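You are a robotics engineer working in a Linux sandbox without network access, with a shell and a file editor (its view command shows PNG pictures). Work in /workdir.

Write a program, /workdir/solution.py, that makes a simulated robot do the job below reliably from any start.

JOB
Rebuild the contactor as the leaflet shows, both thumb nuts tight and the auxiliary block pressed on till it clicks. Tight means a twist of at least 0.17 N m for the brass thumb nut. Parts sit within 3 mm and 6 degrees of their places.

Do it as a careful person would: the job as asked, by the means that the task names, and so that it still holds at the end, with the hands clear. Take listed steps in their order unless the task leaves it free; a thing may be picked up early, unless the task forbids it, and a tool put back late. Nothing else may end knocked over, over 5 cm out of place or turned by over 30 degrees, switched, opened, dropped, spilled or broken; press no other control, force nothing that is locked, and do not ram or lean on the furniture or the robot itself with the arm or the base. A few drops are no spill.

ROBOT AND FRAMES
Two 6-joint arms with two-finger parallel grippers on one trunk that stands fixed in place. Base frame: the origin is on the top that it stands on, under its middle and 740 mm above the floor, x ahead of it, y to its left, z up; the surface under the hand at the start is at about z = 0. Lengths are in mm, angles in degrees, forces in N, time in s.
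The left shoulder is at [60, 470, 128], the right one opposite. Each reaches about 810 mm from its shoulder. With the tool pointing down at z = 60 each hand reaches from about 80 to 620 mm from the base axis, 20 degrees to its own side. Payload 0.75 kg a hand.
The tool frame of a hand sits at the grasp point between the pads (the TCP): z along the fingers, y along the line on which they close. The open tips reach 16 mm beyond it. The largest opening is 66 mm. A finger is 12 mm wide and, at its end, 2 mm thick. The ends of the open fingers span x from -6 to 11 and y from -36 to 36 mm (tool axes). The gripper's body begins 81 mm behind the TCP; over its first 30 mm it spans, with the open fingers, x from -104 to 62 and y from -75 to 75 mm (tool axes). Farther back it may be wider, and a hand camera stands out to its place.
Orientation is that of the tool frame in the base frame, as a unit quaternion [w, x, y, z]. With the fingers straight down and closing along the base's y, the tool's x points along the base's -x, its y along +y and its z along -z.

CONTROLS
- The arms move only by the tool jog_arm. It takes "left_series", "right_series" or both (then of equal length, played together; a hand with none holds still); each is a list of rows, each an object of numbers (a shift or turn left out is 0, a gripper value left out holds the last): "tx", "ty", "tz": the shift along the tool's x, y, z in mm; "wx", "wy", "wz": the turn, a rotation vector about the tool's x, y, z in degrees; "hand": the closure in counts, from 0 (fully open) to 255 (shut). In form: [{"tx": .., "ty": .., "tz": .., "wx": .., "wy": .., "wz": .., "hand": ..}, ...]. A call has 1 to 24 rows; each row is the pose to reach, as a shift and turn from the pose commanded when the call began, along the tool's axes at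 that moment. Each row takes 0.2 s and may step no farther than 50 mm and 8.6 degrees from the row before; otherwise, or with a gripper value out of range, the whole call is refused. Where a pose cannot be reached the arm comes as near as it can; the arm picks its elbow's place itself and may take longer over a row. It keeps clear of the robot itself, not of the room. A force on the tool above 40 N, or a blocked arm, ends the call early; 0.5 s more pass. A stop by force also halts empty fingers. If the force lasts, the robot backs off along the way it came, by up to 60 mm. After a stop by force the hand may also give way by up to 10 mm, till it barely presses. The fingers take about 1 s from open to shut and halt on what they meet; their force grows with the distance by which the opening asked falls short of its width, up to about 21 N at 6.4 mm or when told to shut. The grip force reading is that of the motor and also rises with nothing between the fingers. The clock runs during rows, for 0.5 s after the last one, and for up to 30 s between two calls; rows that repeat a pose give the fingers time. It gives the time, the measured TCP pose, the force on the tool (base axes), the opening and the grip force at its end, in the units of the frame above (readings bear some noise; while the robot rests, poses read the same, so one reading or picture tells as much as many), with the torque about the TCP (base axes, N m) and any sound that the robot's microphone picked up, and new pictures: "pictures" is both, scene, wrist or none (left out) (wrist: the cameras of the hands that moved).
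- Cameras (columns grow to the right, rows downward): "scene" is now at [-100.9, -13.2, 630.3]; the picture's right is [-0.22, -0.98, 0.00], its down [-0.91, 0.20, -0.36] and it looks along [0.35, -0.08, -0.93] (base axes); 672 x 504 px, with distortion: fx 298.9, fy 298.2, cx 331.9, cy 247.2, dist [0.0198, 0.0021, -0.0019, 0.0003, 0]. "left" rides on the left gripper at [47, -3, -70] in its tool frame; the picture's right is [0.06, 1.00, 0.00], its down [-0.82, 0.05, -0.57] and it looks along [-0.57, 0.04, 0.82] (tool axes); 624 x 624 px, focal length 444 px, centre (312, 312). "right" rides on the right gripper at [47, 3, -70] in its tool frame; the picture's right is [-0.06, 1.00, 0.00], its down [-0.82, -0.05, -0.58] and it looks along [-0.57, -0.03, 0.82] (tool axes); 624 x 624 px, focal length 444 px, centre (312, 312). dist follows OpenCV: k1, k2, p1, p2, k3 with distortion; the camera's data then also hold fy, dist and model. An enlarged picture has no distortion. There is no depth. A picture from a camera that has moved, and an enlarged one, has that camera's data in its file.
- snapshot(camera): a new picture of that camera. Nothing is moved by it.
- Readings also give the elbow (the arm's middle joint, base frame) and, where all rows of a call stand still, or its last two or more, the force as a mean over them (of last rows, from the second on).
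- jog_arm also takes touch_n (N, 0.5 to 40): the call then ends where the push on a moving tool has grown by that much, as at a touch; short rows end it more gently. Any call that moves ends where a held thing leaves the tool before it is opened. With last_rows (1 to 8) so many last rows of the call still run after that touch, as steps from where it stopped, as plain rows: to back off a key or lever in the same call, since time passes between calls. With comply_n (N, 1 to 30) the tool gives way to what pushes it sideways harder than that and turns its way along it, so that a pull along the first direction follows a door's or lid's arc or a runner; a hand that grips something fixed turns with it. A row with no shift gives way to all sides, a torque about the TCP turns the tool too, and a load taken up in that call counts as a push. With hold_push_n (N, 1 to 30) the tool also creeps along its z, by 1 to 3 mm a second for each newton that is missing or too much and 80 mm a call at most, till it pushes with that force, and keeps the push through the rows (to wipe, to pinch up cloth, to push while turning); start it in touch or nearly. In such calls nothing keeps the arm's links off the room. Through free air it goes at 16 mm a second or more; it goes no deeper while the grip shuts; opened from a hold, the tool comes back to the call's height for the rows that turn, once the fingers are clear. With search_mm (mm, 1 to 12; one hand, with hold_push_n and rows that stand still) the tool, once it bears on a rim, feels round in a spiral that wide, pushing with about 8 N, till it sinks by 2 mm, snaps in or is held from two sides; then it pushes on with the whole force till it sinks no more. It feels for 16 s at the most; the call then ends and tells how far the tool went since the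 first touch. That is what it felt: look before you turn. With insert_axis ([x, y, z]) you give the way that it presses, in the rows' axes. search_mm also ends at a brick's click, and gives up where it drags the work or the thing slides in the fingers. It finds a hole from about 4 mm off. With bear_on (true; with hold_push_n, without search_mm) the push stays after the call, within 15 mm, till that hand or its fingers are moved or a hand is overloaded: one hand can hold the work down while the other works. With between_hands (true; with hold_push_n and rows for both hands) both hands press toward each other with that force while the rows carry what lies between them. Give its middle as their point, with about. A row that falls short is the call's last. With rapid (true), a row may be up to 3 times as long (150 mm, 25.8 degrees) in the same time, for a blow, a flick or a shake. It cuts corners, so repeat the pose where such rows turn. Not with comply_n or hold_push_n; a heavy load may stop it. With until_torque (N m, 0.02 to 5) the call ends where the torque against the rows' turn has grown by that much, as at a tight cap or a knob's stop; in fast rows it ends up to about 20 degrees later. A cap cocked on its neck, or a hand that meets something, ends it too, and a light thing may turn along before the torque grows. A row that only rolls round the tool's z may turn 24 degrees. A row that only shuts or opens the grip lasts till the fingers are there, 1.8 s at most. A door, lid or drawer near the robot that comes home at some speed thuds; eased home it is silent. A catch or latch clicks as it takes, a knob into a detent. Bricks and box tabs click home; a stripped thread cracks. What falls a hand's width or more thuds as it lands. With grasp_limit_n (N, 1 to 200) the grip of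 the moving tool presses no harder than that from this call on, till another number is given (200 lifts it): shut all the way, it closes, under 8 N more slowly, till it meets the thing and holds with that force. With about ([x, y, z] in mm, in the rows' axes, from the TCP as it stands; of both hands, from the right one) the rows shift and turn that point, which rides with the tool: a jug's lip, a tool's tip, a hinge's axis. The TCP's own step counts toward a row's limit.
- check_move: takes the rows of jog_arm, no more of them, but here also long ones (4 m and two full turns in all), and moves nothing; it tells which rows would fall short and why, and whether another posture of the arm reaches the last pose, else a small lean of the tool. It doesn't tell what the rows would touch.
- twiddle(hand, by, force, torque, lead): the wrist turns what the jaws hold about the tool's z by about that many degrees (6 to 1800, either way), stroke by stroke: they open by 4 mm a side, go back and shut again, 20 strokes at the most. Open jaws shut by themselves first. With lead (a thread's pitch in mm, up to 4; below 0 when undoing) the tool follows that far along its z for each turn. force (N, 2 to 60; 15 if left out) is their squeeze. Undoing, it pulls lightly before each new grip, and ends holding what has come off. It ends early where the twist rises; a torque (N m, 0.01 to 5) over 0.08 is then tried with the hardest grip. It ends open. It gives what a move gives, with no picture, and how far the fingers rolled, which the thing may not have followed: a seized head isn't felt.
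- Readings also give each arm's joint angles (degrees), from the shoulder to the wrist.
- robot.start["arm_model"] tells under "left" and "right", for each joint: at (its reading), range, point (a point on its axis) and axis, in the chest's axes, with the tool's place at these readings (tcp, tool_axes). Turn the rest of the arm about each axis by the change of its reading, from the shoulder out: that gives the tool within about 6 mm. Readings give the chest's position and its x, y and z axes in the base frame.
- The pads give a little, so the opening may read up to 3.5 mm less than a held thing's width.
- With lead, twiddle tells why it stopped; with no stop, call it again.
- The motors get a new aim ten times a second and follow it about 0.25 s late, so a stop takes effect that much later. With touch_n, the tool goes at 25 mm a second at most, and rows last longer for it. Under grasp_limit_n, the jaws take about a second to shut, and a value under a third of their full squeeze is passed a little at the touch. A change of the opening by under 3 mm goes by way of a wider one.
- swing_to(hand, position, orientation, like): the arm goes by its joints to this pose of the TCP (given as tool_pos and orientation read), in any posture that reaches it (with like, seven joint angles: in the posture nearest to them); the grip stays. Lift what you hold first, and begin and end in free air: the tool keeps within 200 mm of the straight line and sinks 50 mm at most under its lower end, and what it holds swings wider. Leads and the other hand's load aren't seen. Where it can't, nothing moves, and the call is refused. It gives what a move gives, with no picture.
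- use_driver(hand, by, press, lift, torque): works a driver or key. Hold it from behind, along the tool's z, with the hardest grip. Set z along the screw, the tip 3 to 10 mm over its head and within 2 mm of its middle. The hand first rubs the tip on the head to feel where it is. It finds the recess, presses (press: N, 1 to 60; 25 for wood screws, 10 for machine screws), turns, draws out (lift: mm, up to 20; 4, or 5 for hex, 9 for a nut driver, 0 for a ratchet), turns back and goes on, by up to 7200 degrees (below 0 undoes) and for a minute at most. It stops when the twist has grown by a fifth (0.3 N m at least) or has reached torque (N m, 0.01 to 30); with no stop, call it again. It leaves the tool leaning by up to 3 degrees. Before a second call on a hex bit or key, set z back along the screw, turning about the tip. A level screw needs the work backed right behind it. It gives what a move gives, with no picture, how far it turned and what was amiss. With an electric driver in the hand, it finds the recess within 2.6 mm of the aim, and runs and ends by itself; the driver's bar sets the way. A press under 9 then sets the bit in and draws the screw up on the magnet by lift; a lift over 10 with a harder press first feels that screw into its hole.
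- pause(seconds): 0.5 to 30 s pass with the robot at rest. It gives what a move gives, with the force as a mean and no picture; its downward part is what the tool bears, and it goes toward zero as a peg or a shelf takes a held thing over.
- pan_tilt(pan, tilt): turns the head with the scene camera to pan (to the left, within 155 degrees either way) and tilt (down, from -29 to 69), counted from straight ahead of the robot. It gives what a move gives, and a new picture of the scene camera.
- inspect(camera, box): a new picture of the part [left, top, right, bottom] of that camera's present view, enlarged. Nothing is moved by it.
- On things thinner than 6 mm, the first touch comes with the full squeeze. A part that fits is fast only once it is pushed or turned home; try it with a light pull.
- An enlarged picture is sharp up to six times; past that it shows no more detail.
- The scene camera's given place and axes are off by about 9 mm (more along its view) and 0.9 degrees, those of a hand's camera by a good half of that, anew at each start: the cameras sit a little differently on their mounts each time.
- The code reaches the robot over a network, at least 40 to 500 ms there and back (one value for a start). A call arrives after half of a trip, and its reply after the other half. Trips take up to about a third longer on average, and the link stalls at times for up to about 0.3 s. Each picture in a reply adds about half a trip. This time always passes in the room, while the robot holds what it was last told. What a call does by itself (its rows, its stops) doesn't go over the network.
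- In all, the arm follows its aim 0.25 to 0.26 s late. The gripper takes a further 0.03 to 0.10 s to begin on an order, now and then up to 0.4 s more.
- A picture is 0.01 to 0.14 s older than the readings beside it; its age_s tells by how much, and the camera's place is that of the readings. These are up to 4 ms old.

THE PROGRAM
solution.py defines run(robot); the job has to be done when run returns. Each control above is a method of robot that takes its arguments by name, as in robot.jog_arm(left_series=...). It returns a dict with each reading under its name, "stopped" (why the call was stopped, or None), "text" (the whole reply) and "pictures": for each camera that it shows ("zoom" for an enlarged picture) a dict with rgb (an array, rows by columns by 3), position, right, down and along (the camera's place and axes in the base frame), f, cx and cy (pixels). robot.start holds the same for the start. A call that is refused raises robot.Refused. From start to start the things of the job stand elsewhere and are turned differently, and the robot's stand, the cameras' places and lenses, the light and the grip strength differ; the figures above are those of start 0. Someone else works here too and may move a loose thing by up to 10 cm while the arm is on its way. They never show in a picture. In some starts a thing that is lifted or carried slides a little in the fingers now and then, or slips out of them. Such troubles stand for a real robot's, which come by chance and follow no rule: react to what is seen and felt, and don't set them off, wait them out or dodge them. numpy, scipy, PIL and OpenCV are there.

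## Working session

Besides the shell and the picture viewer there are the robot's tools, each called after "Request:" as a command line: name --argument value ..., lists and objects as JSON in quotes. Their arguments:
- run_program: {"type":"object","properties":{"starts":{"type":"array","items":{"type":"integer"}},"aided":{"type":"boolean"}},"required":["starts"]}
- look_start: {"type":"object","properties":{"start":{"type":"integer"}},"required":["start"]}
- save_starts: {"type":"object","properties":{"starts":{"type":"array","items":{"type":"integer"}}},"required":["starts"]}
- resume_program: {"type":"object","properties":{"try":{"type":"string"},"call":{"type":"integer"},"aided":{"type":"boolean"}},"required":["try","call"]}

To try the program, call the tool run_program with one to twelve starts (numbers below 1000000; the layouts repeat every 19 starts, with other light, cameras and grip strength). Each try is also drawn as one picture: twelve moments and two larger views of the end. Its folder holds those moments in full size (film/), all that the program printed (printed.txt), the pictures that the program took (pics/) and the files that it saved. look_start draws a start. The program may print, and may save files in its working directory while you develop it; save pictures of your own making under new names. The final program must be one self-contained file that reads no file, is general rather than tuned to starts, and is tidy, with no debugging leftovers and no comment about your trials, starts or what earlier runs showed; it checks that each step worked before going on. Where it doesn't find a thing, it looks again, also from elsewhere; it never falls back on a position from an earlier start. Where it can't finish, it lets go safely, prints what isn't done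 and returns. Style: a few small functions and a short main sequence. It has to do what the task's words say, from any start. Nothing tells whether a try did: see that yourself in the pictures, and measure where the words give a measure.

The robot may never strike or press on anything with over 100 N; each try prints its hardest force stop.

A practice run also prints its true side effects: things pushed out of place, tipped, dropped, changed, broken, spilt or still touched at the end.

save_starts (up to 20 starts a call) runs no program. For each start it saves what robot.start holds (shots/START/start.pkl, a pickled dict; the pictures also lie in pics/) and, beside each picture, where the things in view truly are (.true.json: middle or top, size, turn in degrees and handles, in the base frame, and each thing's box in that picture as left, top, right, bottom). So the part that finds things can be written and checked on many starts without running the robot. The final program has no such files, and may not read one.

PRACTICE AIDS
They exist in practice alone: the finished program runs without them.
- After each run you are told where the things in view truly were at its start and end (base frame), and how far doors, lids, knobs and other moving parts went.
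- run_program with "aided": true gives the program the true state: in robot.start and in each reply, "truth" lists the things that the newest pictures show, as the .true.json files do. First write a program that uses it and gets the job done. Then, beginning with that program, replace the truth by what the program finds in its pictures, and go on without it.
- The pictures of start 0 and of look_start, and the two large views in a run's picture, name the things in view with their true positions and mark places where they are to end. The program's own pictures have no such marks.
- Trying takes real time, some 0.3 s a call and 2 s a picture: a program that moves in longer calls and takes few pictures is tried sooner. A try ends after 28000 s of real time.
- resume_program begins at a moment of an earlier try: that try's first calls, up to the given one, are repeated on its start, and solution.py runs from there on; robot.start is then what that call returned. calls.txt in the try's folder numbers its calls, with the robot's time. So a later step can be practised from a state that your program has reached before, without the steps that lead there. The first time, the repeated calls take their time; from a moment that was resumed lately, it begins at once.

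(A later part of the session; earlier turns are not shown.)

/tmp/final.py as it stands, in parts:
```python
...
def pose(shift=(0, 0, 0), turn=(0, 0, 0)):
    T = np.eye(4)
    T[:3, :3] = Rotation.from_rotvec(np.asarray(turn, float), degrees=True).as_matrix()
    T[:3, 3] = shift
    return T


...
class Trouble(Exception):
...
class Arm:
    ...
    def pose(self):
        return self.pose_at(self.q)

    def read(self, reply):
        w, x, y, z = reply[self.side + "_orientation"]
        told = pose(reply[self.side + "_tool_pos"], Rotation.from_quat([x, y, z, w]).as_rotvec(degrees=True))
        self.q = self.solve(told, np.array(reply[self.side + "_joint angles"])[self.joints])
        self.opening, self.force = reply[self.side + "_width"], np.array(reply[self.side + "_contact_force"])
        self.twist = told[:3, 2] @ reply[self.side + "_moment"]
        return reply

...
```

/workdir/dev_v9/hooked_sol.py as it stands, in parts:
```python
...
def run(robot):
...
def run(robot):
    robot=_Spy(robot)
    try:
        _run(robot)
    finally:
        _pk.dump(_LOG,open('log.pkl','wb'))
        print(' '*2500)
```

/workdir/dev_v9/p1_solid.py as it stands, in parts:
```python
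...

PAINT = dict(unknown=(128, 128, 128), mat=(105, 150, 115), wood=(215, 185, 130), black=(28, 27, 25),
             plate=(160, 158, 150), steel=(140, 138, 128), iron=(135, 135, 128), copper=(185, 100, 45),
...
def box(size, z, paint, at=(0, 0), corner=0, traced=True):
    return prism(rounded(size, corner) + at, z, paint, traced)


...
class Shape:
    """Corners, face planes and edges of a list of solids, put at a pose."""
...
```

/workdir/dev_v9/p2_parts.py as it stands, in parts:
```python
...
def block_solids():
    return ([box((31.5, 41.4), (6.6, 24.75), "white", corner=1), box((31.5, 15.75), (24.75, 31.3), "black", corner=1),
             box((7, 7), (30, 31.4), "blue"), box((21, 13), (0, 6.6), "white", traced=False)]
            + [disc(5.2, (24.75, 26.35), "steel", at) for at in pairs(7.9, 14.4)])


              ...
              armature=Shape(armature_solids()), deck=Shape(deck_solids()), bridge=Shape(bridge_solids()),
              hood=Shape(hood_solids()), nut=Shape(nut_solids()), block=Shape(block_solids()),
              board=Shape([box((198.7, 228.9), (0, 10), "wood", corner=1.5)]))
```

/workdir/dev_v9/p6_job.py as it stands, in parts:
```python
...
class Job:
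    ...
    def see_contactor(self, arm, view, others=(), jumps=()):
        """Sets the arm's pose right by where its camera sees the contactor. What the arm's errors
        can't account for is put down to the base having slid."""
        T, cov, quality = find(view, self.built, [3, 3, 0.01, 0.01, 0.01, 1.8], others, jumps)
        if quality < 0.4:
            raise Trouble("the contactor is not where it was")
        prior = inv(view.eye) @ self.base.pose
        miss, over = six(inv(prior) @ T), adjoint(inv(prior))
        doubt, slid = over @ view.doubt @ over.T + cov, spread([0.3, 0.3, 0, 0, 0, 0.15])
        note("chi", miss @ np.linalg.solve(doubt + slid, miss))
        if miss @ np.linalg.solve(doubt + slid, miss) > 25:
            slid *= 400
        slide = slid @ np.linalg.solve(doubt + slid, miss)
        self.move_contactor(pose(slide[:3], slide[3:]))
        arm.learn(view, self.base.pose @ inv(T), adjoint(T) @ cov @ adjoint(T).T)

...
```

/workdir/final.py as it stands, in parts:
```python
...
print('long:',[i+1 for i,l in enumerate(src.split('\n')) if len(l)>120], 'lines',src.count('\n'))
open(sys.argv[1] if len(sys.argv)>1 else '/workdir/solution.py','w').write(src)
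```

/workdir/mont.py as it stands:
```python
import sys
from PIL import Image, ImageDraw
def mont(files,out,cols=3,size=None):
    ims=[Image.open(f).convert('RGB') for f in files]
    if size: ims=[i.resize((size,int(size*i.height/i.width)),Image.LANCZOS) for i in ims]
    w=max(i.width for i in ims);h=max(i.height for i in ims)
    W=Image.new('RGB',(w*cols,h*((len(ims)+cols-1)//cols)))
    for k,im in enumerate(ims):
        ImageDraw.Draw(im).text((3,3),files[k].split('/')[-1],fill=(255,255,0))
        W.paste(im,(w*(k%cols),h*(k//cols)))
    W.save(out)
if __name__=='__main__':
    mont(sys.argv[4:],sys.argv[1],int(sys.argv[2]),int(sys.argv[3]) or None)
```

View /tmp/m.png

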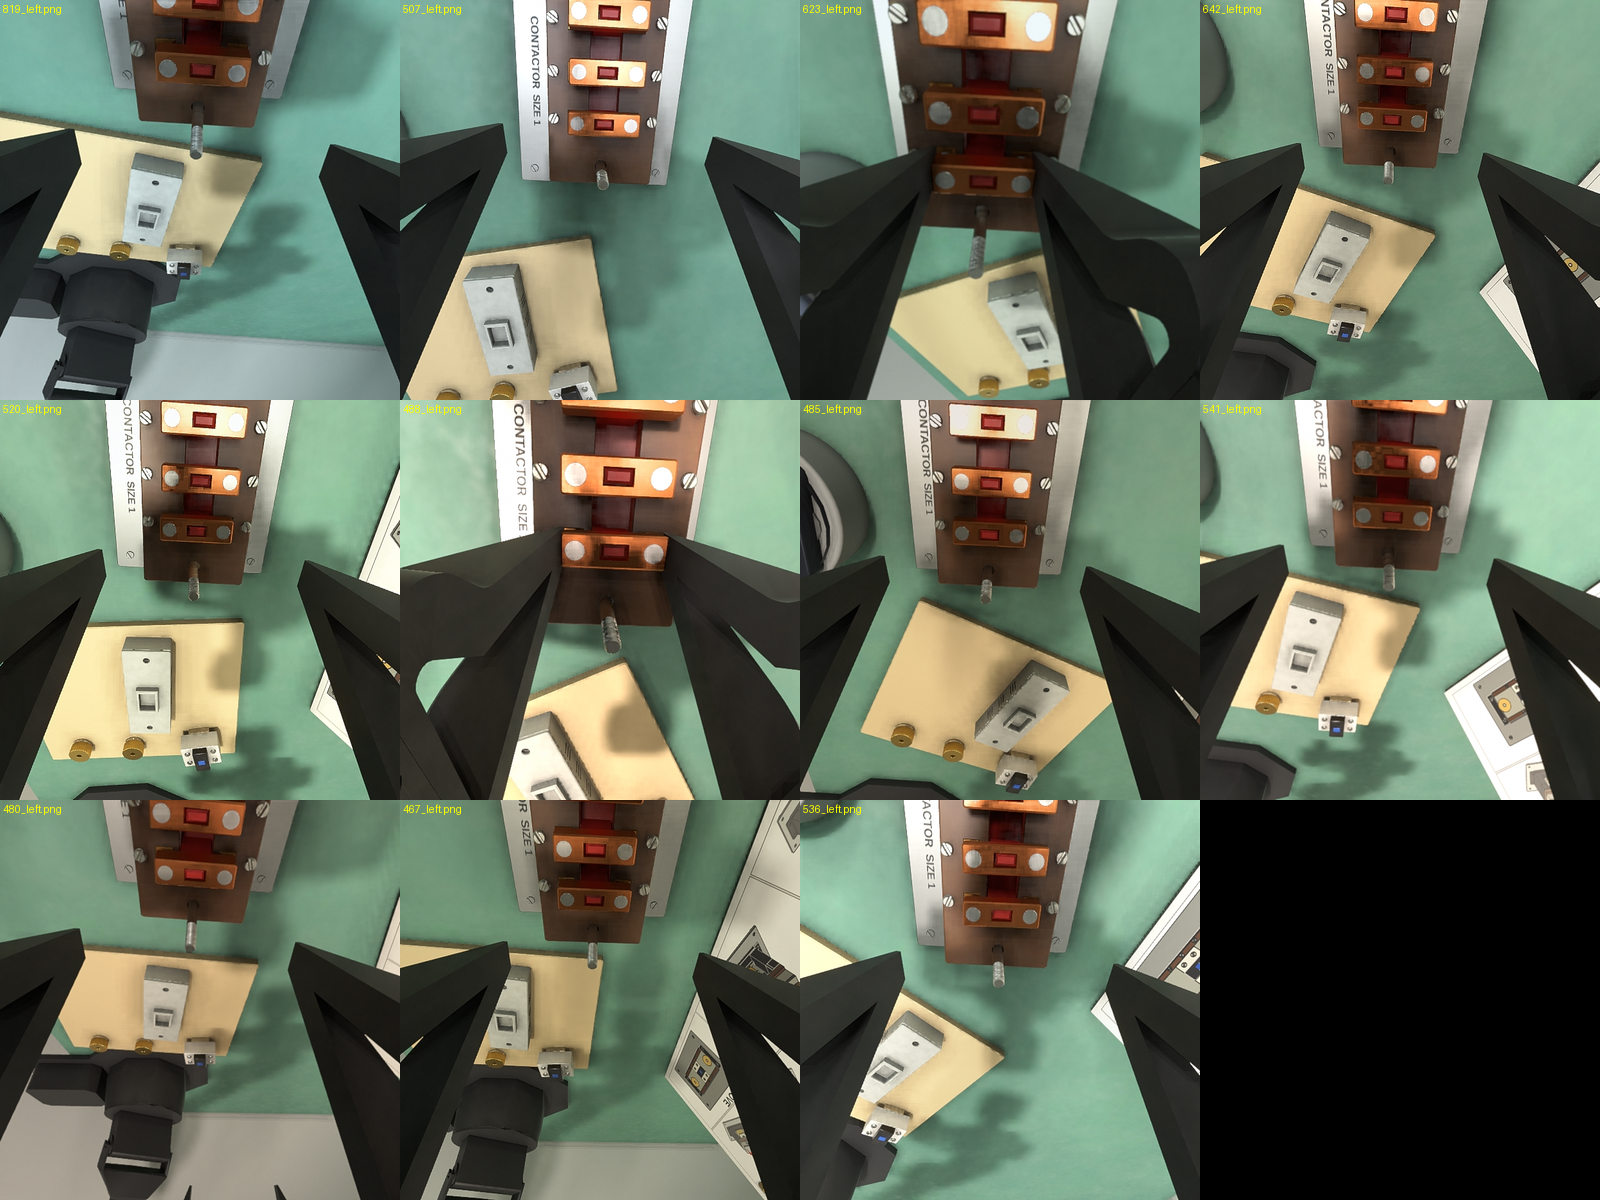

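```bash
cd /workdir && grep pan_tilt runs/044_start105/calls.txt | tr '\n' ' '; echo; ls runs/044_start105/pics/*{left,scene}.png | xargs -n1 basename | sort -n | sed 's/.png//;s/cene//;s/eft//' | head -75 | tr '\n' ' '; python3 - <<'E'
import glob,os,subprocess
fs=sorted(glob.glob('runs/044_start105/pics/*_left.png')+glob.glob('runs/044_start105/pics/*_scene.png'),key=lambda f:int(os.path.basename(f).split('_')[0]))
k=[i for i,f in enumerate(fs) if 'scene' in f and int(os.path.basename(f)[:3])>20]
subprocess.run(['python3','mont.py','/tmp/m.png','4','380']+[fs[j] for i in k[:4] for j in range(i-4,i)])
E
```

```text
5 16.9 s pan_tilt 107 185.3 s pan_tilt 192 320.3 s pan_tilt 284 449.6 s pan_tilt 351 557.8 s pan_tilt 519 804.7 s pan_tilt 
000_l 000_s 007_s 016_l 018_l 021_l 035_l 037_l 053_l 057_l 078_l 107_l 126_s 135_l 138_l 141_l 156_l 162_l 169_l 201_l 219_s 228_l 230_l 233_l 247_l 250_l 260_l 300_l 317_s 325_l 328_l 331_l 345_l 352_l 370_l 387_s 395_l 398_l 401_l 415_l 418_l 429_l 451_l 457_l 462_l 464_l 478_l 485_l 500_l 518_l 523_l 527_l 529_l 542_l 547_l 561_s 569_l 572_l 574_l 588_l 592_l 609_l 626_l 631_l 690_l 692_l 705_l 708_l 711_l 719_l 724_l 729_l 731_l 746_l 749_l 
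```

View /tmp/m.png

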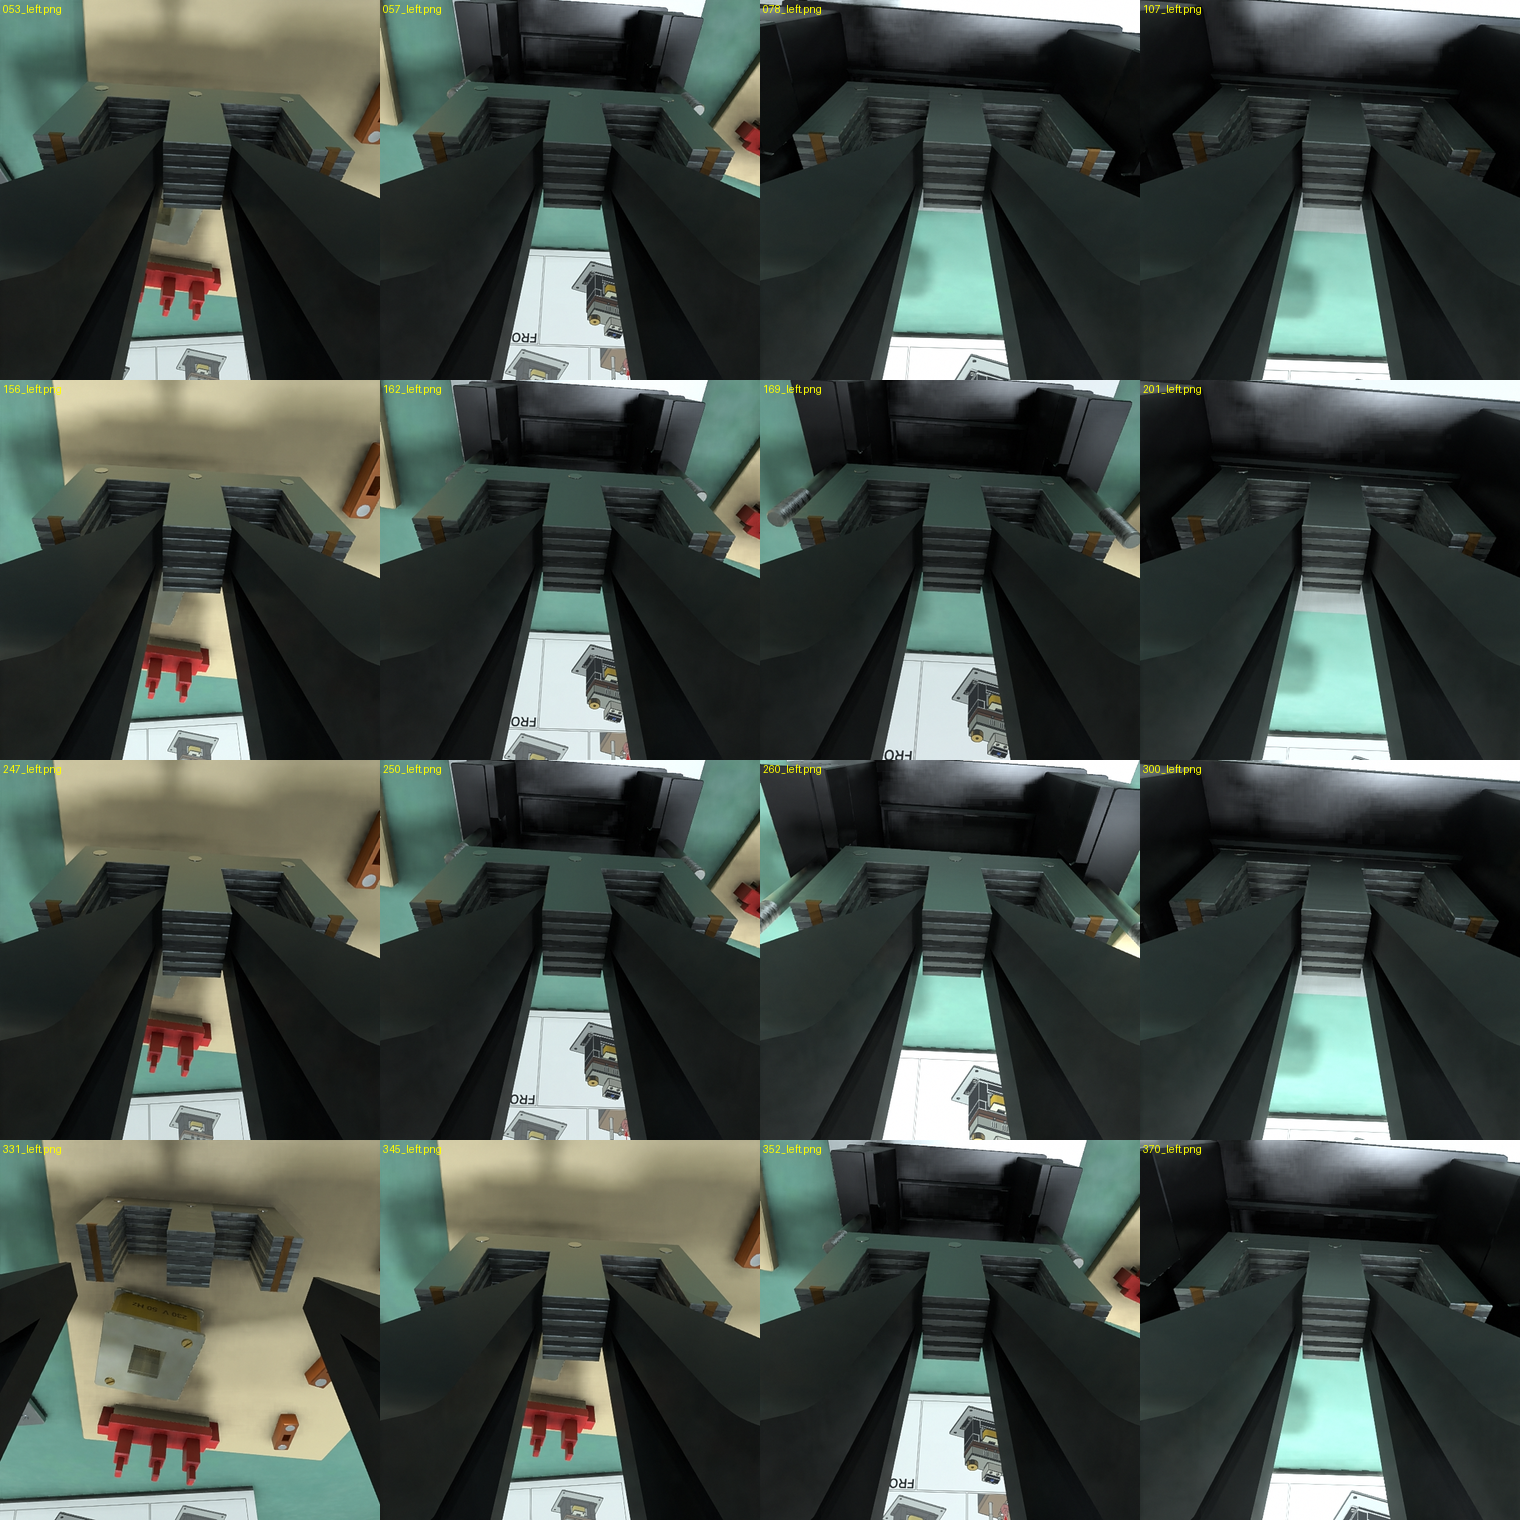

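View /workdir/runs/044_start115/film.png

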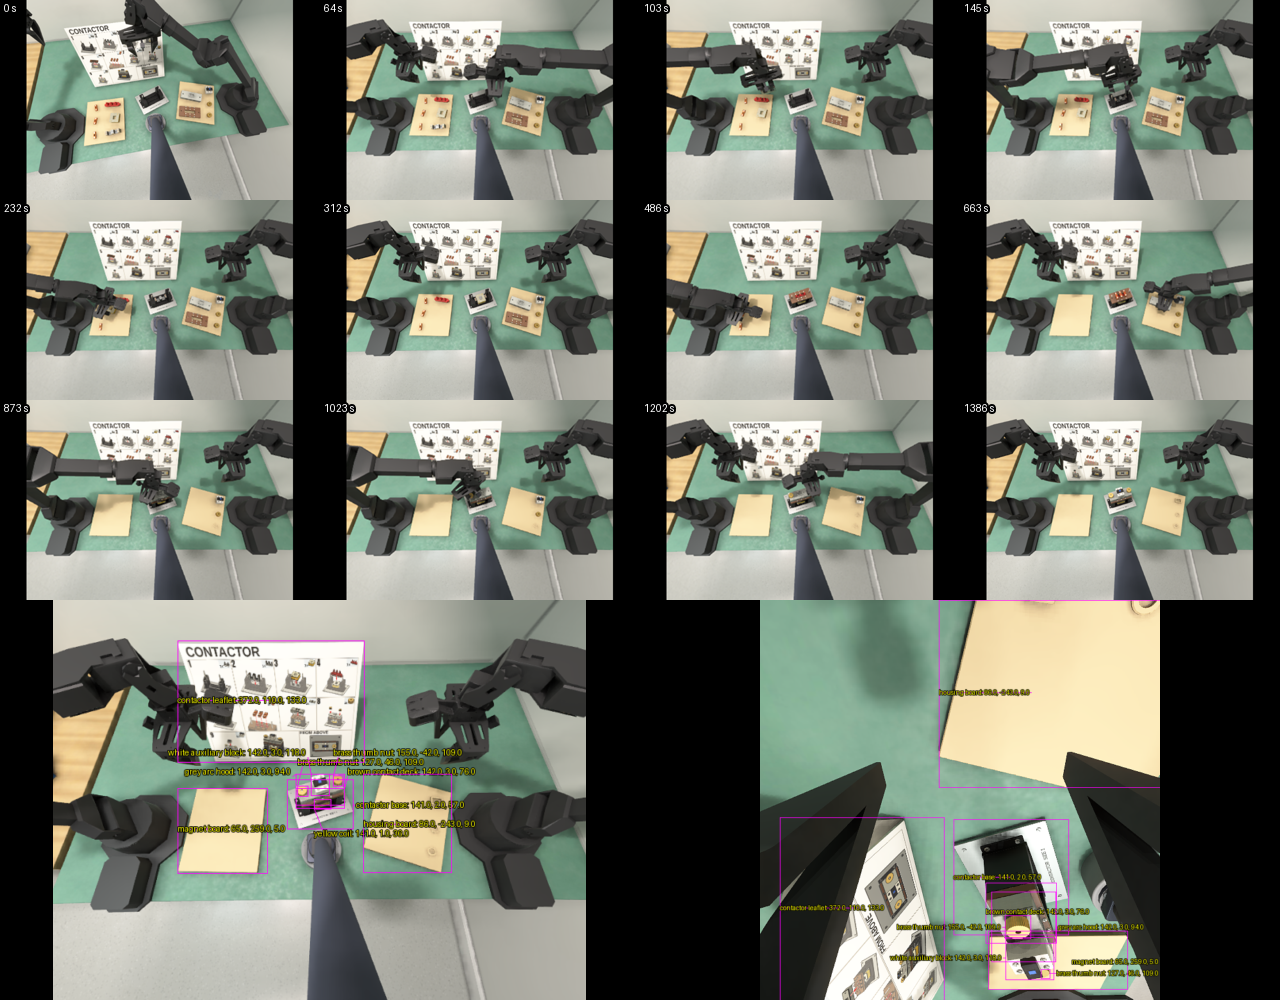

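```bash
cd /workdir && python3 - <<'E'
p='dev/p6_job.py'; s=open(p).read()
old='''        if quality < 0.4:
            raise Trouble("the contactor is not where it was")
'''
assert old in s
s=s.replace(old,'''        if quality < 0.4:
            if arm.held and arm.pose[2, 3] < 75:  # so deep in the base, the camera may see only its black inside
                return
            raise Trouble("the contactor is not where it was")
''')
open(p,'w').write(s)
p='dev/p2_parts.py'; s=open(p).read()
print([l for l in open('solution.py') if 'board' in l or 'wood' in l])
s=s.replace(''', block=Shape(block_solids()),
              board=Shape([box((198.7, 228.9), (0, 10), "wood", corner=1.5)]))''',''', block=Shape(block_solids()))''')
open(p,'w').write(s)
p='dev/p1_solid.py'; s=open(p).read()
s=s.replace(" wood=(215, 185, 130),","")
open(p,'w').write(s)
E
python3 final.py && python3 -c "import solution" && diff solution_044.py solution.py
```

```text
['PAINT = dict(unknown=(128, 128, 128), mat=(105, 150, 115), wood=(215, 185, 130), black=(28, 27, 25),\n', '              board=Shape([box((198.7, 228.9), (0, 10), "wood", corner=1.5)]))\n', "# How a part is held: the fingertips' height over its foot (below 0: till they touch the board),\n", '        """Lowers the held part onto a free spot of a board till it touches, and lets go."""\n', '        """A free spot on the arm\'s board, turned so that the hand has room to lean along its x."""\n']
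unused: ['_', '__init__', 'run']
undefined: ['Rotation', 'cv2', 'inv', 'np', 'refusal', 'trouble']
long: [] lines 1421
83c83
< PAINT = dict(unknown=(128, 128, 128), mat=(105, 150, 115), wood=(215, 185, 130), black=(28, 27, 25),
---
> PAINT = dict(unknown=(128, 128, 128), mat=(105, 150, 115), black=(28, 27, 25),
249,250c249
<               hood=Shape(hood_solids()), nut=Shape(nut_solids()), block=Shape(block_solids()),
<               board=Shape([box((198.7, 228.9), (0, 10), "wood", corner=1.5)]))
---
>               hood=Shape(hood_solids()), nut=Shape(nut_solids()), block=Shape(block_solids()))
1024a1024,1025
>             if arm.held and arm.pose[2, 3] < 75:  # so deep in the base, the camera may see only its black inside
>                 return
```

Request:
run_program --starts '[116,117,118,119,120,121,122,123,124,125,126,127]'

```text
start 116: the program ran to its end; ended at 1079 s after 655 calls; force stops 0; side effects: none; picture: runs/045_start116/film.png
truly, at the start (base frame, mm): contactor base middle [155.0, 38.0, 57.0], turned -117.0 degrees; iron core middle [48.0, 224.0, 28.0], turned -75.0 degrees; yellow coil middle [120.0, 228.0, 21.0], turned -89.0 degrees; red armature middle [193.0, 253.0, 31.0], turned -85.0 degrees; brown contact deck middle [92.0, -171.0, 16.0], turned -102.0 degrees; grey arc hood middle [179.0, -194.0, 25.0], turned -109.0 degrees; copper contact bridge middle [32.0, 319.0, 15.0], turned -76.0 degrees; copper contact bridge middle [103.0, 330.0, 15.0], turned -93.0 degrees; copper contact bridge middle [174.0, 342.0, 15.0], turned -72.0 degrees; brass thumb nut middle [64.0, -269.0, 18.0], turned -105.0 degrees; brass thumb nut middle [123.0, -285.0, 18.0], turned -105.0 degrees; white auxiliary block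 middle [203.0, -298.0, 27.0], turned -97.0 degrees; magnet board middle [111.0, 283.0, 5.0], turned -81.0 degrees; contactor leaflet middle [473.0, 58.0, 133.0], turned -99.0 degrees; housing board middle [149.0, -219.0, 9.0], turned -105.0 degrees
truly, at the end (base frame, mm): contactor base middle [155.0, 38.0, 57.0], turned -116.0 degrees; iron core middle [155.0, 38.0, 31.0], turned -116.0 degrees; yellow coil middle [155.0, 37.0, 36.0], turned -116.0 degrees; red armature middle [155.0, 38.0, 74.0], turned -117.0 degrees; brown contact deck middle [155.0, 38.0, 76.0], turned -116.0 degrees; grey arc hood middle [179.0, -194.0, 25.0], turned -109.0 degrees; copper contact bridge middle [155.0, 37.0, 91.0], turned -117.0 degrees; copper contact bridge middle [165.0, 57.0, 91.0], turned -116.0 degrees; copper contact bridge middle [127.0, 39.0, 85.0], turned -149.0 degrees; brass thumb nut middle [64.0, -269.0, 18.0], turned -105.0 degrees; brass thumb nut middle [123.0, -285.0, 18.0], turned -105.0 degrees; white auxiliary block middle [203.0, -298.0, 27.0], turned -97.0 degrees; housing board middle [150.0, -219.0, 9.0], turned -105.0 degrees; magnet board middle [110.0, 282.0, 5.0], turned -81.0 degrees; contactor leaflet middle [473.0, 58.0, 133.0], turned -99.0 degrees
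Mishap: the bridge left the fingers.
Mishap: the bridge is not where it was.
Mishap: the fingers did not get down beside the bridge.
Mishap: the fingers did not get down beside the bridge.
Mishap: the fingers did not get down beside the bridge.
Mishap: the fingers did not get down beside the bridge.
Mishap: the fingers did not get down beside the bridge.
Mishap: the fingers did not get down beside the bridge.
Mishap: the fingers did not get down beside the bridge.
Mishap: the fingers did not get down beside the bridge.
Given up, as too many mishaps. Not fitted: bridge, hood, nut, nut, block.

start 117: the program ran to its end; ended at 619 s after 253 calls; force stops 0; side effects: none; picture: runs/045_start117/film.png
truly, at the start (base frame, mm): contactor base middle [158.0, 60.0, 57.0], turned -75.0 degrees; iron core middle [40.0, 226.0, 28.0], turned -84.0 degrees; yellow coil middle [112.0, 219.0, 21.0], turned -98.0 degrees; red armature middle [188.0, 231.0, 31.0], turned -94.0 degrees; brown contact deck middle [70.0, -180.0, 16.0], turned -90.0 degrees; grey arc hood middle [160.0, -185.0, 25.0], turned -97.0 degrees; copper contact bridge middle [41.0, 322.0, 15.0], turned -85.0 degrees; copper contact bridge middle [113.0, 322.0, 15.0], turned -102.0 degrees; copper contact bridge middle [185.0, 321.0, 15.0], turned -81.0 degrees; brass thumb nut middle [63.0, -282.0, 18.0], turned -93.0 degrees; brass thumb nut middle [125.0, -285.0, 18.0], turned -93.0 degrees; white auxiliary block middle [205.0, -281.0, 27.0], turned -85.0 degrees; contactor leaflet middle [461.0, 98.0, 133.0], turned -95.0 degrees; magnet board middle [113.0, 274.0, 5.0], turned -90.0 degrees; housing board middle [136.0, -216.0, 9.0], turned -93.0 degrees
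truly, at the end (base frame, mm): contactor base middle [158.0, 60.0, 57.0], turned -75.0 degrees; iron core middle [41.0, 201.0, 28.0], turned -82.0 degrees; yellow coil middle [112.0, 218.0, 21.0], turned -98.0 degrees; red armature middle [189.0, 231.0, 31.0], turned -94.0 degrees; brown contact deck middle [70.0, -180.0, 16.0], turned -90.0 degrees; grey arc hood middle [160.0, -185.0, 25.0], turned -97.0 degrees; copper contact bridge middle [41.0, 322.0, 15.0], turned -85.0 degrees; copper contact bridge middle [113.0, 321.0, 15.0], turned -102.0 degrees; copper contact bridge middle [185.0, 321.0, 15.0], turned -81.0 degrees; brass thumb nut middle [63.0, -282.0, 18.0], turned -93.0 degrees; brass thumb nut middle [125.0, -285.0, 18.0], turned -93.0 degrees; white auxiliary block middle [205.0, -281.0, 27.0], turned -85.0 degrees; magnet board middle [113.0, 273.0, 5.0], turned -90.0 degrees; housing board middle [136.0, -216.0, 9.0], turned -93.0 degrees; contactor leaflet middle [461.0, 98.0, 133.0], turned -95.0 degrees
Mishap: the fingers did not get down beside the core.
Mishap: the fingers did not get down beside the core.
Mishap: the fingers did not get down beside the core.
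Mishap: the fingers did not get down beside the core.
Mishap: the fingers did not get down beside the core.
Mishap: the fingers did not get down beside the core.
Mishap: the fingers did not get down beside the core.
Mishap: the fingers did not get down beside the core.
Mishap: the fingers did not get down beside the core.
Mishap: the fingers did not get down beside the core.
Given up, as too many mishaps. Not fitted: core, coil, armature, deck, bridge, bridge, bridge, hood, nut, nut, block.

start 118: the program ran to its end; ended at 1755 s after 1068 calls; force stops 0; side effects: none; picture: runs/045_start118/film.png
truly, at the start (base frame, mm): contactor base middle [126.0, -4.0, 57.0], turned 90.0 degrees; iron core middle [199.0, -203.0, 28.0], turned 91.0 degrees; yellow coil middle [128.0, -190.0, 21.0], turned 77.0 degrees; red armature middle [51.0, -196.0, 31.0], turned 81.0 degrees; brown contact deck middle [187.0, 195.0, 16.0], turned 84.0 degrees; grey arc hood middle [98.0, 210.0, 25.0], turned 77.0 degrees; copper contact bridge middle [191.0, -299.0, 15.0], turned 90.0 degrees; copper contact bridge middle [119.0, -293.0, 15.0], turned 73.0 degrees; copper contact bridge middle [47.0, -286.0, 15.0], turned 94.0 degrees; brass thumb nut middle [205.0, 295.0, 18.0], turned 81.0 degrees; brass thumb nut middle [144.0, 305.0, 18.0], turned 81.0 degrees; white auxiliary block middle [64.0, 311.0, 27.0], turned 89.0 degrees; housing board middle [125.0, 238.0, 9.0], turned 81.0 degrees; magnet board middle [123.0, -245.0, 5.0], turned 85.0 degrees
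truly, at the end (base frame, mm): contactor base middle [128.0, 2.0, 57.0], turned 85.0 degrees; yellow coil middle [129.0, 2.0, 36.0], turned 85.0 degrees; red armature middle [129.0, 1.0, 74.0], turned 85.0 degrees; brown contact deck middle [128.0, 1.0, 76.0], turned 85.0 degrees; grey arc hood middle [128.0, 1.0, 94.0], turned 85.0 degrees; copper contact bridge middle [129.0, 1.0, 91.0], turned 85.0 degrees; copper contact bridge middle [130.0, 23.0, 91.0], turned 85.0 degrees; brass thumb nut middle [124.0, -44.0, 109.0], turned 19.0 degrees; brass thumb nut middle [132.0, 48.0, 109.0], turned 21.0 degrees; white auxiliary block middle [128.0, 1.0, 118.0], turned 85.0 degrees; magnet board middle [123.0, -245.0, 5.0], turned 85.0 degrees; housing board middle [124.0, 238.0, 9.0], turned 81.0 degrees; contactor leaflet middle [-176.0, 51.0, 133.0], turned 91.0 degrees
Mishap: the armature has slid in the fingers.
Mishap: the armature has slid in the fingers.
A nut is tight: it stood 0.30 N m.
A nut is tight: it stood 0.34 N m.
The contactor is rebuilt.

start 119: the program ran to its end; ended at 1345 s after 919 calls; force stops 0; side effects: none; picture: runs/045_start119/film.png
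truly, at the start (base frame, mm): contactor base middle [198.0, 31.0, 57.0], turned -70.0 degrees; iron core middle [29.0, 235.0, 28.0], turned -87.0 degrees; yellow coil middle [100.0, 224.0, 21.0], turned -101.0 degrees; red armature middle [177.0, 233.0, 31.0], turned -97.0 degrees; brown contact deck middle [83.0, -172.0, 16.0], turned -95.0 degrees; grey arc hood middle [172.0, -185.0, 25.0], turned -102.0 degrees; copper contact bridge middle [34.0, 331.0, 15.0], turned -88.0 degrees; copper contact bridge middle [106.0, 327.0, 15.0], turned -105.0 degrees; copper contact bridge middle [177.0, 323.0, 15.0], turned -84.0 degrees; brass thumb nut middle [66.0, -273.0, 18.0], turned -98.0 degrees; brass thumb nut middle [128.0, -282.0, 18.0], turned -98.0 degrees; white auxiliary block middle [208.0, -286.0, 27.0], turned -90.0 degrees; contactor leaflet middle [479.0, 94.0, 133.0], turned -100.0 degrees; magnet board middle [103.0, 279.0, 5.0], turned -93.0 degrees; housing board middle [146.0, -214.0, 9.0], turned -98.0 degrees
truly, at the end (base frame, mm): contactor base middle [203.0, 43.0, 57.0], turned -79.0 degrees; iron core middle [203.0, 43.0, 31.0], turned -78.0 degrees; yellow coil middle [203.0, 43.0, 36.0], turned -78.0 degrees; brown contact deck middle [203.0, 44.0, 76.0], turned -79.0 degrees; grey arc hood middle [203.0, 44.0, 94.0], turned -79.0 degrees; brass thumb nut middle [193.0, 88.0, 109.0], turned -146.0 degrees; brass thumb nut middle [212.0, -2.0, 109.0], turned -132.0 degrees; white auxiliary block middle [203.0, 44.0, 118.0], turned -79.0 degrees; housing board middle [146.0, -213.0, 9.0], turned -98.0 degrees; magnet board middle [103.0, 279.0, 5.0], turned -93.0 degrees; contactor leaflet middle [479.0, 94.0, 133.0], turned -100.0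 degrees
A nut is tight: it stood 0.27 N m.
A nut is tight: it stood 0.27 N m.
The contactor is rebuilt.

start 120: the program ran to its end; ended at 1294 s after 824 calls; force stops 0; side effects: none; picture: runs/045_start120/film.png
truly, at the start (base frame, mm): contactor base middle [131.0, 0.0, 57.0], turned 84.0 degrees; iron core middle [218.0, -173.0, 28.0], turned 100.0 degrees; yellow coil middle [146.0, -172.0, 21.0], turned 86.0 degrees; red armature middle [71.0, -191.0, 31.0], turned 90.0 degrees; brown contact deck middle [191.0, 207.0, 16.0], turned 98.0 degrees; grey arc hood middle [102.0, 198.0, 25.0], turned 91.0 degrees; copper contact bridge middle [226.0, -269.0, 15.0], turned 99.0 degrees; copper contact bridge middle [154.0, -275.0, 15.0], turned 82.0 degrees; copper contact bridge middle [82.0, -280.0, 15.0], turned 103.0 degrees; brass thumb nut middle [184.0, 309.0, 18.0], turned 95.0 degrees; brass thumb nut middle [122.0, 303.0, 18.0], turned 95.0 degrees; white auxiliary block middle [43.0, 287.0, 27.0], turned 103.0 degrees; magnet board middle [150.0, -227.0, 5.0], turned 94.0 degrees; housing board middle [121.0, 232.0, 9.0], turned 95.0 degrees
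truly, at the end (base frame, mm): contactor base middle [131.0, 4.0, 57.0], turned 81.0 degrees; yellow coil middle [130.0, 4.0, 36.0], turned 80.0 degrees; red armature middle [131.0, 4.0, 74.0], turned 80.0 degrees; brown contact deck middle [131.0, 4.0, 76.0], turned 80.0 degrees; grey arc hood middle [131.0, 4.0, 94.0], turned 80.0 degrees; copper contact bridge middle [134.0, 26.0, 91.0], turned 80.0 degrees; brass thumb nut middle [138.0, 49.0, 109.0], turned 39.0 degrees; brass thumb nut middle [123.0, -42.0, 109.0], turned -54.0 degrees; white auxiliary block middle [131.0, 4.0, 118.0], turned 80.0 degrees; magnet board middle [150.0, -227.0, 5.0], turned 94.0 degrees; housing board middle [121.0, 233.0, 9.0], turned 95.0 degrees
A nut is tight: it stood 0.38 N m.
A nut is tight: it stood 0.42 N m.
The contactor is rebuilt.

start 121: the program ran to its end; ended at 1276 s after 876 calls; force stops 0; side effects: none; picture: runs/045_start121/film.png
truly, at the start (base frame, mm): contactor base middle [149.0, 7.0, 57.0], turned -78.0 degrees; iron core middle [3.0, 207.0, 28.0], turned -90.0 degrees; yellow coil middle [74.0, 193.0, 21.0], turned -104.0 degrees; red armature middle [151.0, 199.0, 31.0], turned -100.0 degrees; brown contact deck middle [34.0, -187.0, 16.0], turned -99.0 degrees; grey arc hood middle [122.0, -205.0, 25.0], turned -106.0 degrees; copper contact bridge middle [13.0, 302.0, 15.0], turned -91.0 degrees; copper contact bridge middle [84.0, 295.0, 15.0], turned -108.0 degrees; copper contact bridge middle [156.0, 289.0, 15.0], turned -87.0 degrees; brass thumb nut middle [11.0, -287.0, 18.0], turned -102.0 degrees; brass thumb nut middle [72.0, -299.0, 18.0], turned -102.0 degrees; white auxiliary block middle [152.0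, -307.0, 27.0], turned -94.0 degrees; magnet board middle [80.0, 248.0, 5.0], turned -96.0 degrees; housing board middle [94.0, -232.0, 9.0], turned -102.0 degrees; contactor leaflet middle [391.0, -41.0, 133.0], turned -75.0 degrees
truly, at the end (base frame, mm): contactor base middle [150.0, 12.0, 57.0], turned -79.0 degrees; yellow coil middle [150.0, 11.0, 36.0], turned -79.0 degrees; brown contact deck middle [150.0, 11.0, 76.0], turned -79.0 degrees; grey arc hood middle [150.0, 12.0, 94.0], turned -79.0 degrees; brass thumb nut middle [141.0, 57.0, 109.0], turned -37.0 degrees; brass thumb nut middle [159.0, -34.0, 109.0], turned -124.0 degrees; white auxiliary block middle [150.0, 12.0, 118.0], turned -79.0 degrees; magnet board middle [80.0, 248.0, 5.0], turned -96.0 degrees; housing board middle [94.0, -232.0, 9.0], turned -102.0 degrees; contactor leaflet middle [391.0, -41.0, 133.0], turned -75.0 degrees
A nut is tight: it stood 0.29 N m.
A nut is tight: it stood 0.35 N m.
The contactor is rebuilt.

start 122: the program ran to its end; ended at 1321 s after 889 calls; force stops 0; side effects: none; picture: runs/045_start122/film.png
truly, at the start (base frame, mm): contactor base middle [150.0, 15.0, 57.0], turned -76.0 degrees; iron core middle [38.0, 236.0, 28.0], turned -90.0 degrees; yellow coil middle [109.0, 222.0, 21.0], turned -104.0 degrees; red armature middle [186.0, 228.0, 31.0], turned -100.0 degrees; brown contact deck middle [27.0, -182.0, 16.0], turned -94.0 degrees; grey arc hood middle [116.0, -193.0, 25.0], turned -101.0 degrees; copper contact bridge middle [47.0, 332.0, 15.0], turned -91.0 degrees; copper contact bridge middle [119.0, 325.0, 15.0], turned -108.0 degrees; copper contact bridge middle [191.0, 318.0, 15.0],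 turned -87.0 degrees; brass thumb nut middle [13.0, -283.0, 18.0], turned -97.0 degrees; brass thumb nut middle [74.0, -290.0, 18.0], turned -97.0 degrees; white auxiliary block middle [155.0, -292.0, 27.0], turned -89.0 degrees; magnet board middle [114.0, 277.0, 5.0], turned -96.0 degrees; contactor leaflet middle [471.0, 26.0, 133.0], turned -99.0 degrees; housing board middle [91.0, -222.0, 9.0], turned -97.0 degrees
truly, at the end (base frame, mm): contactor base middle [151.0, 17.0, 57.0], turned -78.0 degrees; yellow coil middle [151.0, 17.0, 36.0], turned -77.0 degrees; brown contact deck middle [151.0, 17.0, 76.0], turned -78.0 degrees; grey arc hood middle [151.0, 18.0, 94.0], turned -78.0 degrees; brass thumb nut middle [141.0, 62.0, 109.0], turned -30.0 degrees; brass thumb nut middle [161.0, -28.0, 109.0], turned -130.0 degrees; white auxiliary block middle [151.0, 18.0, 118.0], turned -78.0 degrees; magnet board middle [114.0, 277.0, 5.0], turned -96.0 degrees; housing board middle [91.0, -222.0, 9.0], turned -97.0 degrees; contactor leaflet middle [471.0, 26.0, 133.0], turned -99.0 degrees
A nut is tight: it stood 0.37 N m.
A nut is tight: it stood 0.39 N m.
The contactor is rebuilt.

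start 123: the program ran to its end; ended at 1325 s after 887 calls; force stops 0; side effects: none; picture: runs/045_start123/film.png
truly, at the start (base frame, mm): contactor base middle [168.0, 44.0, 57.0], turned -80.0 degrees; iron core middle [23.0, 234.0, 28.0], turned -91.0 degrees; yellow coil middle [94.0, 218.0, 21.0], turned -105.0 degrees; red armature middle [171.0, 222.0, 31.0], turned -101.0 degrees; brown contact deck middle [55.0, -135.0, 16.0], turned -87.0 degrees; grey arc hood middle [145.0, -134.0, 25.0], turned -94.0 degrees; copper contact bridge middle [35.0, 329.0, 15.0], turned -92.0 degrees; copper contact bridge middle [106.0, 321.0, 15.0], turned -109.0 degrees; copper contact bridge middle [178.0, 312.0, 15.0], turned -88.0 degrees; brass thumb nut middle [54.0, -237.0, 18.0], turned -90.0 degrees; brass thumb nut middle [116.0, -236.0, 18.0], turned -90.0 degrees; white auxiliary block middle [196.0, -228.0, 27.0], turned -82.0 degrees; magnet board middle [101.0, 273.0, 5.0], turned -97.0 degrees; contactor leaflet middle [450.0, 78.0, 133.0], turned -103.0 degrees
truly, at the end (base frame, mm): contactor base middle [167.0, 50.0, 57.0], turned -82.0 degrees; yellow coil middle [166.0, 49.0, 36.0], turned -82.0 degrees; brown contact deck middle [166.0, 51.0, 76.0], turned -82.0 degrees; grey arc hood middle [166.0, 51.0, 94.0], turned -82.0 degrees; brass thumb nut middle [160.0, 96.0, 109.0], turned -109.0 degrees; brass thumb nut middle [173.0, 5.0, 109.0], turned -115.0 degrees; white auxiliary block middle [166.0, 51.0, 118.0], turned -82.0 degrees; magnet board middle [101.0, 273.0, 5.0], turned -97.0 degrees; housing board middle [123.0, -166.0, 9.0], turned -90.0 degrees; contactor leaflet middle [450.0, 78.0,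 133.0], turned -103.0 degrees
Mishap: the bridge is not where it was.
A nut is tight: it stood 0.34 N m.
A nut is tight: it stood 0.35 N m.
The contactor is rebuilt.

start 124: the program ran to its end; ended at 706 s after 281 calls; force stops 0; side effects: none; picture: runs/045_start124/film.png
truly, at the start (base frame, mm): contactor base middle [134.0, -46.0, 57.0], turned -84.0 degrees; iron core middle [28.0, 152.0, 28.0], turned -95.0 degrees; yellow coil middle [97.0, 131.0, 21.0], turned -109.0 degrees; red armature middle [174.0, 130.0, 31.0], turned -105.0 degrees; brown contact deck middle [22.0, -239.0, 16.0], turned -89.0 degrees; grey arc hood middle [112.0, -242.0, 25.0], turned -96.0 degrees; copper contact bridge middle [46.0, 246.0, 15.0], turned -96.0 degrees; copper contact bridge middle [116.0, 232.0, 15.0], turned -113.0 degrees; copper contact bridge middle [187.0, 219.0, 15.0], turned -92.0 degrees; brass thumb nut middle [16.0, -340.0, 18.0], turned -92.0 degrees; brass thumb nut middle [78.0, -343.0, 18.0], turned -92.0 degrees; white auxiliary block middle [158.0, -338.0, 27.0], turned -84.0 degrees; contactor leaflet middle [427.0, 14.0, 133.0], turned -84.0 degrees; magnet board middle [107.0, 185.0, 5.0], turned -101.0 degrees; housing board middle [89.0, -273.0, 9.0], turned -92.0 degrees
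truly, at the end (base frame, mm): contactor base middle [134.0, -46.0, 57.0], turned -84.0 degrees; iron core middle [23.0, 143.0, 28.0], turned -97.0 degrees; yellow coil middle [97.0, 131.0, 21.0], turned -109.0 degrees; red armature middle [174.0, 130.0, 31.0], turned -105.0 degrees; brown contact deck middle [22.0, -239.0, 16.0], turned -89.0 degrees; grey arc hood middle [112.0, -242.0, 25.0], turned -96.0 degrees; copper contact bridge middle [46.0, 246.0, 15.0], turned -96.0 degrees; copper contact bridge middle [117.0, 233.0, 15.0], turned -113.0 degrees; copper contact bridge middle [187.0, 219.0, 15.0], turned -92.0 degrees; brass thumb nut middle [16.0, -340.0, 18.0], turned -92.0 degrees; brass thumb nut middle [78.0, -343.0, 18.0], turned -92.0 degrees; white auxiliary block middle [158.0, -338.0, 27.0], turned -84.0 degrees; magnet board middle [107.0, 185.0, 5.0], turned -101.0 degrees; housing board middle [89.0, -273.0, 9.0], turned -92.0 degrees; contactor leaflet middle [427.0, 14.0, 133.0], turned -84.0 degrees
Mishap: the fingers did not get down beside the core.
Mishap: the fingers did not get down beside the core.
Mishap: the fingers did not get down beside the core.
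Mishap: the fingers did not get down beside the core.
Mishap: the fingers did not get down beside the core.
Mishap: the fingers did not get down beside the core.
Mishap: the fingers did not get down beside the core.
Mishap: the fingers did not get down beside the core.
Mishap: the fingers did not get down beside the core.
Mishap: the fingers did not get down beside the core.
Given up, as too many mishaps. Not fitted: core, coil, armature, deck, bridge, bridge, bridge, hood, nut, nut, block.

start 125: the program ran to its end; ended at 1898 s after 1042 calls; force stops 0; side effects: none; picture: runs/045_start125/film.png
truly, at the start (base frame, mm): contactor base middle [193.0, 61.0, 57.0], turned -85.0 degrees; iron core middle [63.0, 229.0, 28.0], turned -73.0 degrees; yellow coil middle [135.0, 236.0, 21.0], turned -87.0 degrees; red armature middle [208.0, 263.0, 31.0], turned -83.0 degrees; brown contact deck middle [45.0, -185.0, 16.0], turned -71.0 degrees; grey arc hood middle [132.0, -161.0, 25.0], turned -78.0 degrees; copper contact bridge middle [45.0, 323.0, 15.0], turned -74.0 degrees; copper contact bridge middle [116.0, 337.0, 15.0], turned -91.0 degrees; copper contact bridge middle [187.0, 351.0, 15.0], turned -70.0 degrees; brass thumb nut middle [71.0, -284.0, 18.0], turned -74.0 degrees; brass thumb nut middle [131.0, -267.0, 18.0], turned -74.0 degrees; white auxiliary block middle [205.0, -238.0, 27.0], turned -66.0 degrees; magnet board middle [125.0, 290.0, 5.0], turned -79.0 degrees; housing board middle [119.0, -198.0, 9.0], turned -74.0 degrees; contactor leaflet middle [472.0, 48.0, 133.0], turned -75.0 degrees
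truly, at the end (base frame, mm): contactor base middle [188.0, 71.0, 57.0], turned -96.0 degrees; yellow coil middle [188.0, 71.0, 36.0], turned -96.0 degrees; brown contact deck middle [189.0, 71.0, 76.0], turned -96.0 degrees; grey arc hood middle [189.0, 72.0, 94.0], turned -96.0 degrees; brass thumb nut middle [193.0, 117.0, 109.0], turned -56.0 degrees; brass thumb nut middle [183.0, 26.0, 109.0], turned -65.0 degrees; white auxiliary block middle [189.0, 72.0, 118.0], turned -97.0 degrees; magnet board middle [125.0, 290.0, 5.0], turned -79.0 degrees; housing board middle [119.0, -198.0, 9.0], turned -74.0 degrees; contactor leaflet middle [472.0, 48.0, 133.0], turned -75.0 degrees
Mishap: the armature is not where it was.
Mishap: the bridge has slid in the fingers.
A nut is tight: it stood 0.27 N m.
A nut is tight: it stood 0.32 N m.
The contactor is rebuilt.

start 126: the program ran to its end; ended at 1689 s after 1046 calls; force stops 0; side effects: none; picture: runs/045_start126/film.png
truly, at the start (base frame, mm): contactor base middle [151.0, 51.0, 57.0], turned -116.0 degrees; iron core middle [61.0, 240.0, 28.0], turned -83.0 degrees; yellow coil middle [133.0, 235.0, 21.0], turned -97.0 degrees; red armature middle [209.0, 249.0, 31.0], turned -93.0 degrees; brown contact deck middle [8.0, -165.0, 16.0], turned -85.0 degrees; grey arc hood middle [98.0, -163.0, 25.0], turned -92.0 degrees; copper contact bridge middle [59.0, 336.0, 15.0], turned -84.0 degrees; copper contact bridge middle [131.0, 338.0, 15.0], turned -101.0 degrees; copper contact bridge middle [203.0, 339.0, 15.0], turned -80.0 degrees; brass thumb nut middle [9.0, -267.0, 18.0], turned -88.0 degrees; brass thumb nut middle [71.0, -266.0, 18.0], turned -88.0 degrees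; white auxiliary block middle [150.0, -255.0, 27.0], turned -80.0 degrees; magnet board middle [132.0, 290.0, 5.0], turned -89.0 degrees
truly, at the end (base frame, mm): contactor base middle [140.0, 70.0, 57.0], turned -134.0 degrees; iron core middle [140.0, 70.0, 31.0], turned -134.0 degrees; yellow coil middle [139.0, 70.0, 36.0], turned -134.0 degrees; red armature middle [140.0, 70.0, 74.0], turned -134.0 degrees; brown contact deck middle [140.0, 71.0, 76.0], turned -134.0 degrees; grey arc hood middle [140.0, 71.0, 94.0], turned -134.0 degrees; brass thumb nut middle [108.0, 37.0, 109.0], turned -120.0 degrees; brass thumb nut middle [172.0, 104.0, 109.0], turned -113.0 degrees; white auxiliary block middle [140.0, 71.0, 118.0], turned -134.0 degrees; magnet board middle [131.0, 290.0, 5.0], turned -89.0 degrees; housing board middle [76.0, -196.0, 9.0], turned -88.0 degrees; contactor leaflet middle [414.0, -12.0, 133.0], turned -91.0 degrees
Mishap: the armature has slid in the fingers.
A nut is tight: it stood 0.29 N m.
A nut is tight: it stood 0.33 N m.
The contactor is rebuilt.

start 127: the program ran to its end; ended at 1675 s after 1022 calls; force stops 0; side effects: none; picture: runs/045_start127/film.png
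truly, at the start (base frame, mm): contactor base middle [165.0, 46.0, 57.0], turned -78.0 degrees; iron core middle [21.0, 233.0, 28.0], turned -90.0 degrees; yellow coil middle [92.0, 219.0, 21.0], turned -104.0 degrees; red armature middle [169.0, 225.0, 31.0], turned -100.0 degrees; brown contact deck middle [63.0, -153.0, 16.0], turned -95.0 degrees; grey arc hood middle [152.0, -166.0, 25.0], turned -102.0 degrees; copper contact bridge middle [30.0, 329.0, 15.0], turned -91.0 degrees; copper contact bridge middle [102.0, 322.0, 15.0], turned -108.0 degrees; copper contact bridge middle [174.0, 315.0, 15.0], turned -87.0 degrees; brass thumb nut middle [46.0, -253.0, 18.0], turned -98.0 degrees; brass thumb nut middle [107.0, -262.0, 18.0], turned -98.0 degrees; white auxiliary block middle [188.0, -266.0, 27.0], turned -90.0 degrees; magnet board middle [97.0, 274.0, 5.0], turned -96.0 degrees; housing board middle [125.0, -194.0, 9.0], turned -98.0 degrees
truly, at the end (base frame, mm): contactor base middle [174.0, 66.0, 57.0], turned -93.0 degrees; yellow coil middle [175.0, 65.0, 36.0], turned -93.0 degrees; brown contact deck middle [174.0, 66.0, 76.0], turned -93.0 degrees; grey arc hood middle [175.0, 66.0, 94.0], turned -93.0 degrees; brass thumb nut middle [172.0, 20.0, 109.0], turned -131.0 degrees; brass thumb nut middle [176.0, 112.0, 109.0], turned -124.0 degrees; white auxiliary block middle [175.0, 66.0, 118.0], turned -93.0 degrees; housing board middle [125.0, -194.0, 9.0], turned -98.0 degrees; magnet board middle [97.0, 274.0, 5.0], turned -96.0 degrees; contactor leaflet middle [464.0, 3.0, 133.0], turned -98.0 degrees
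Mishap: the armature has slid in the fingers.
A nut is tight: it stood 0.23 N m.
A nut is tight: it stood 0.25 N m.
The contactor is rebuilt.
```

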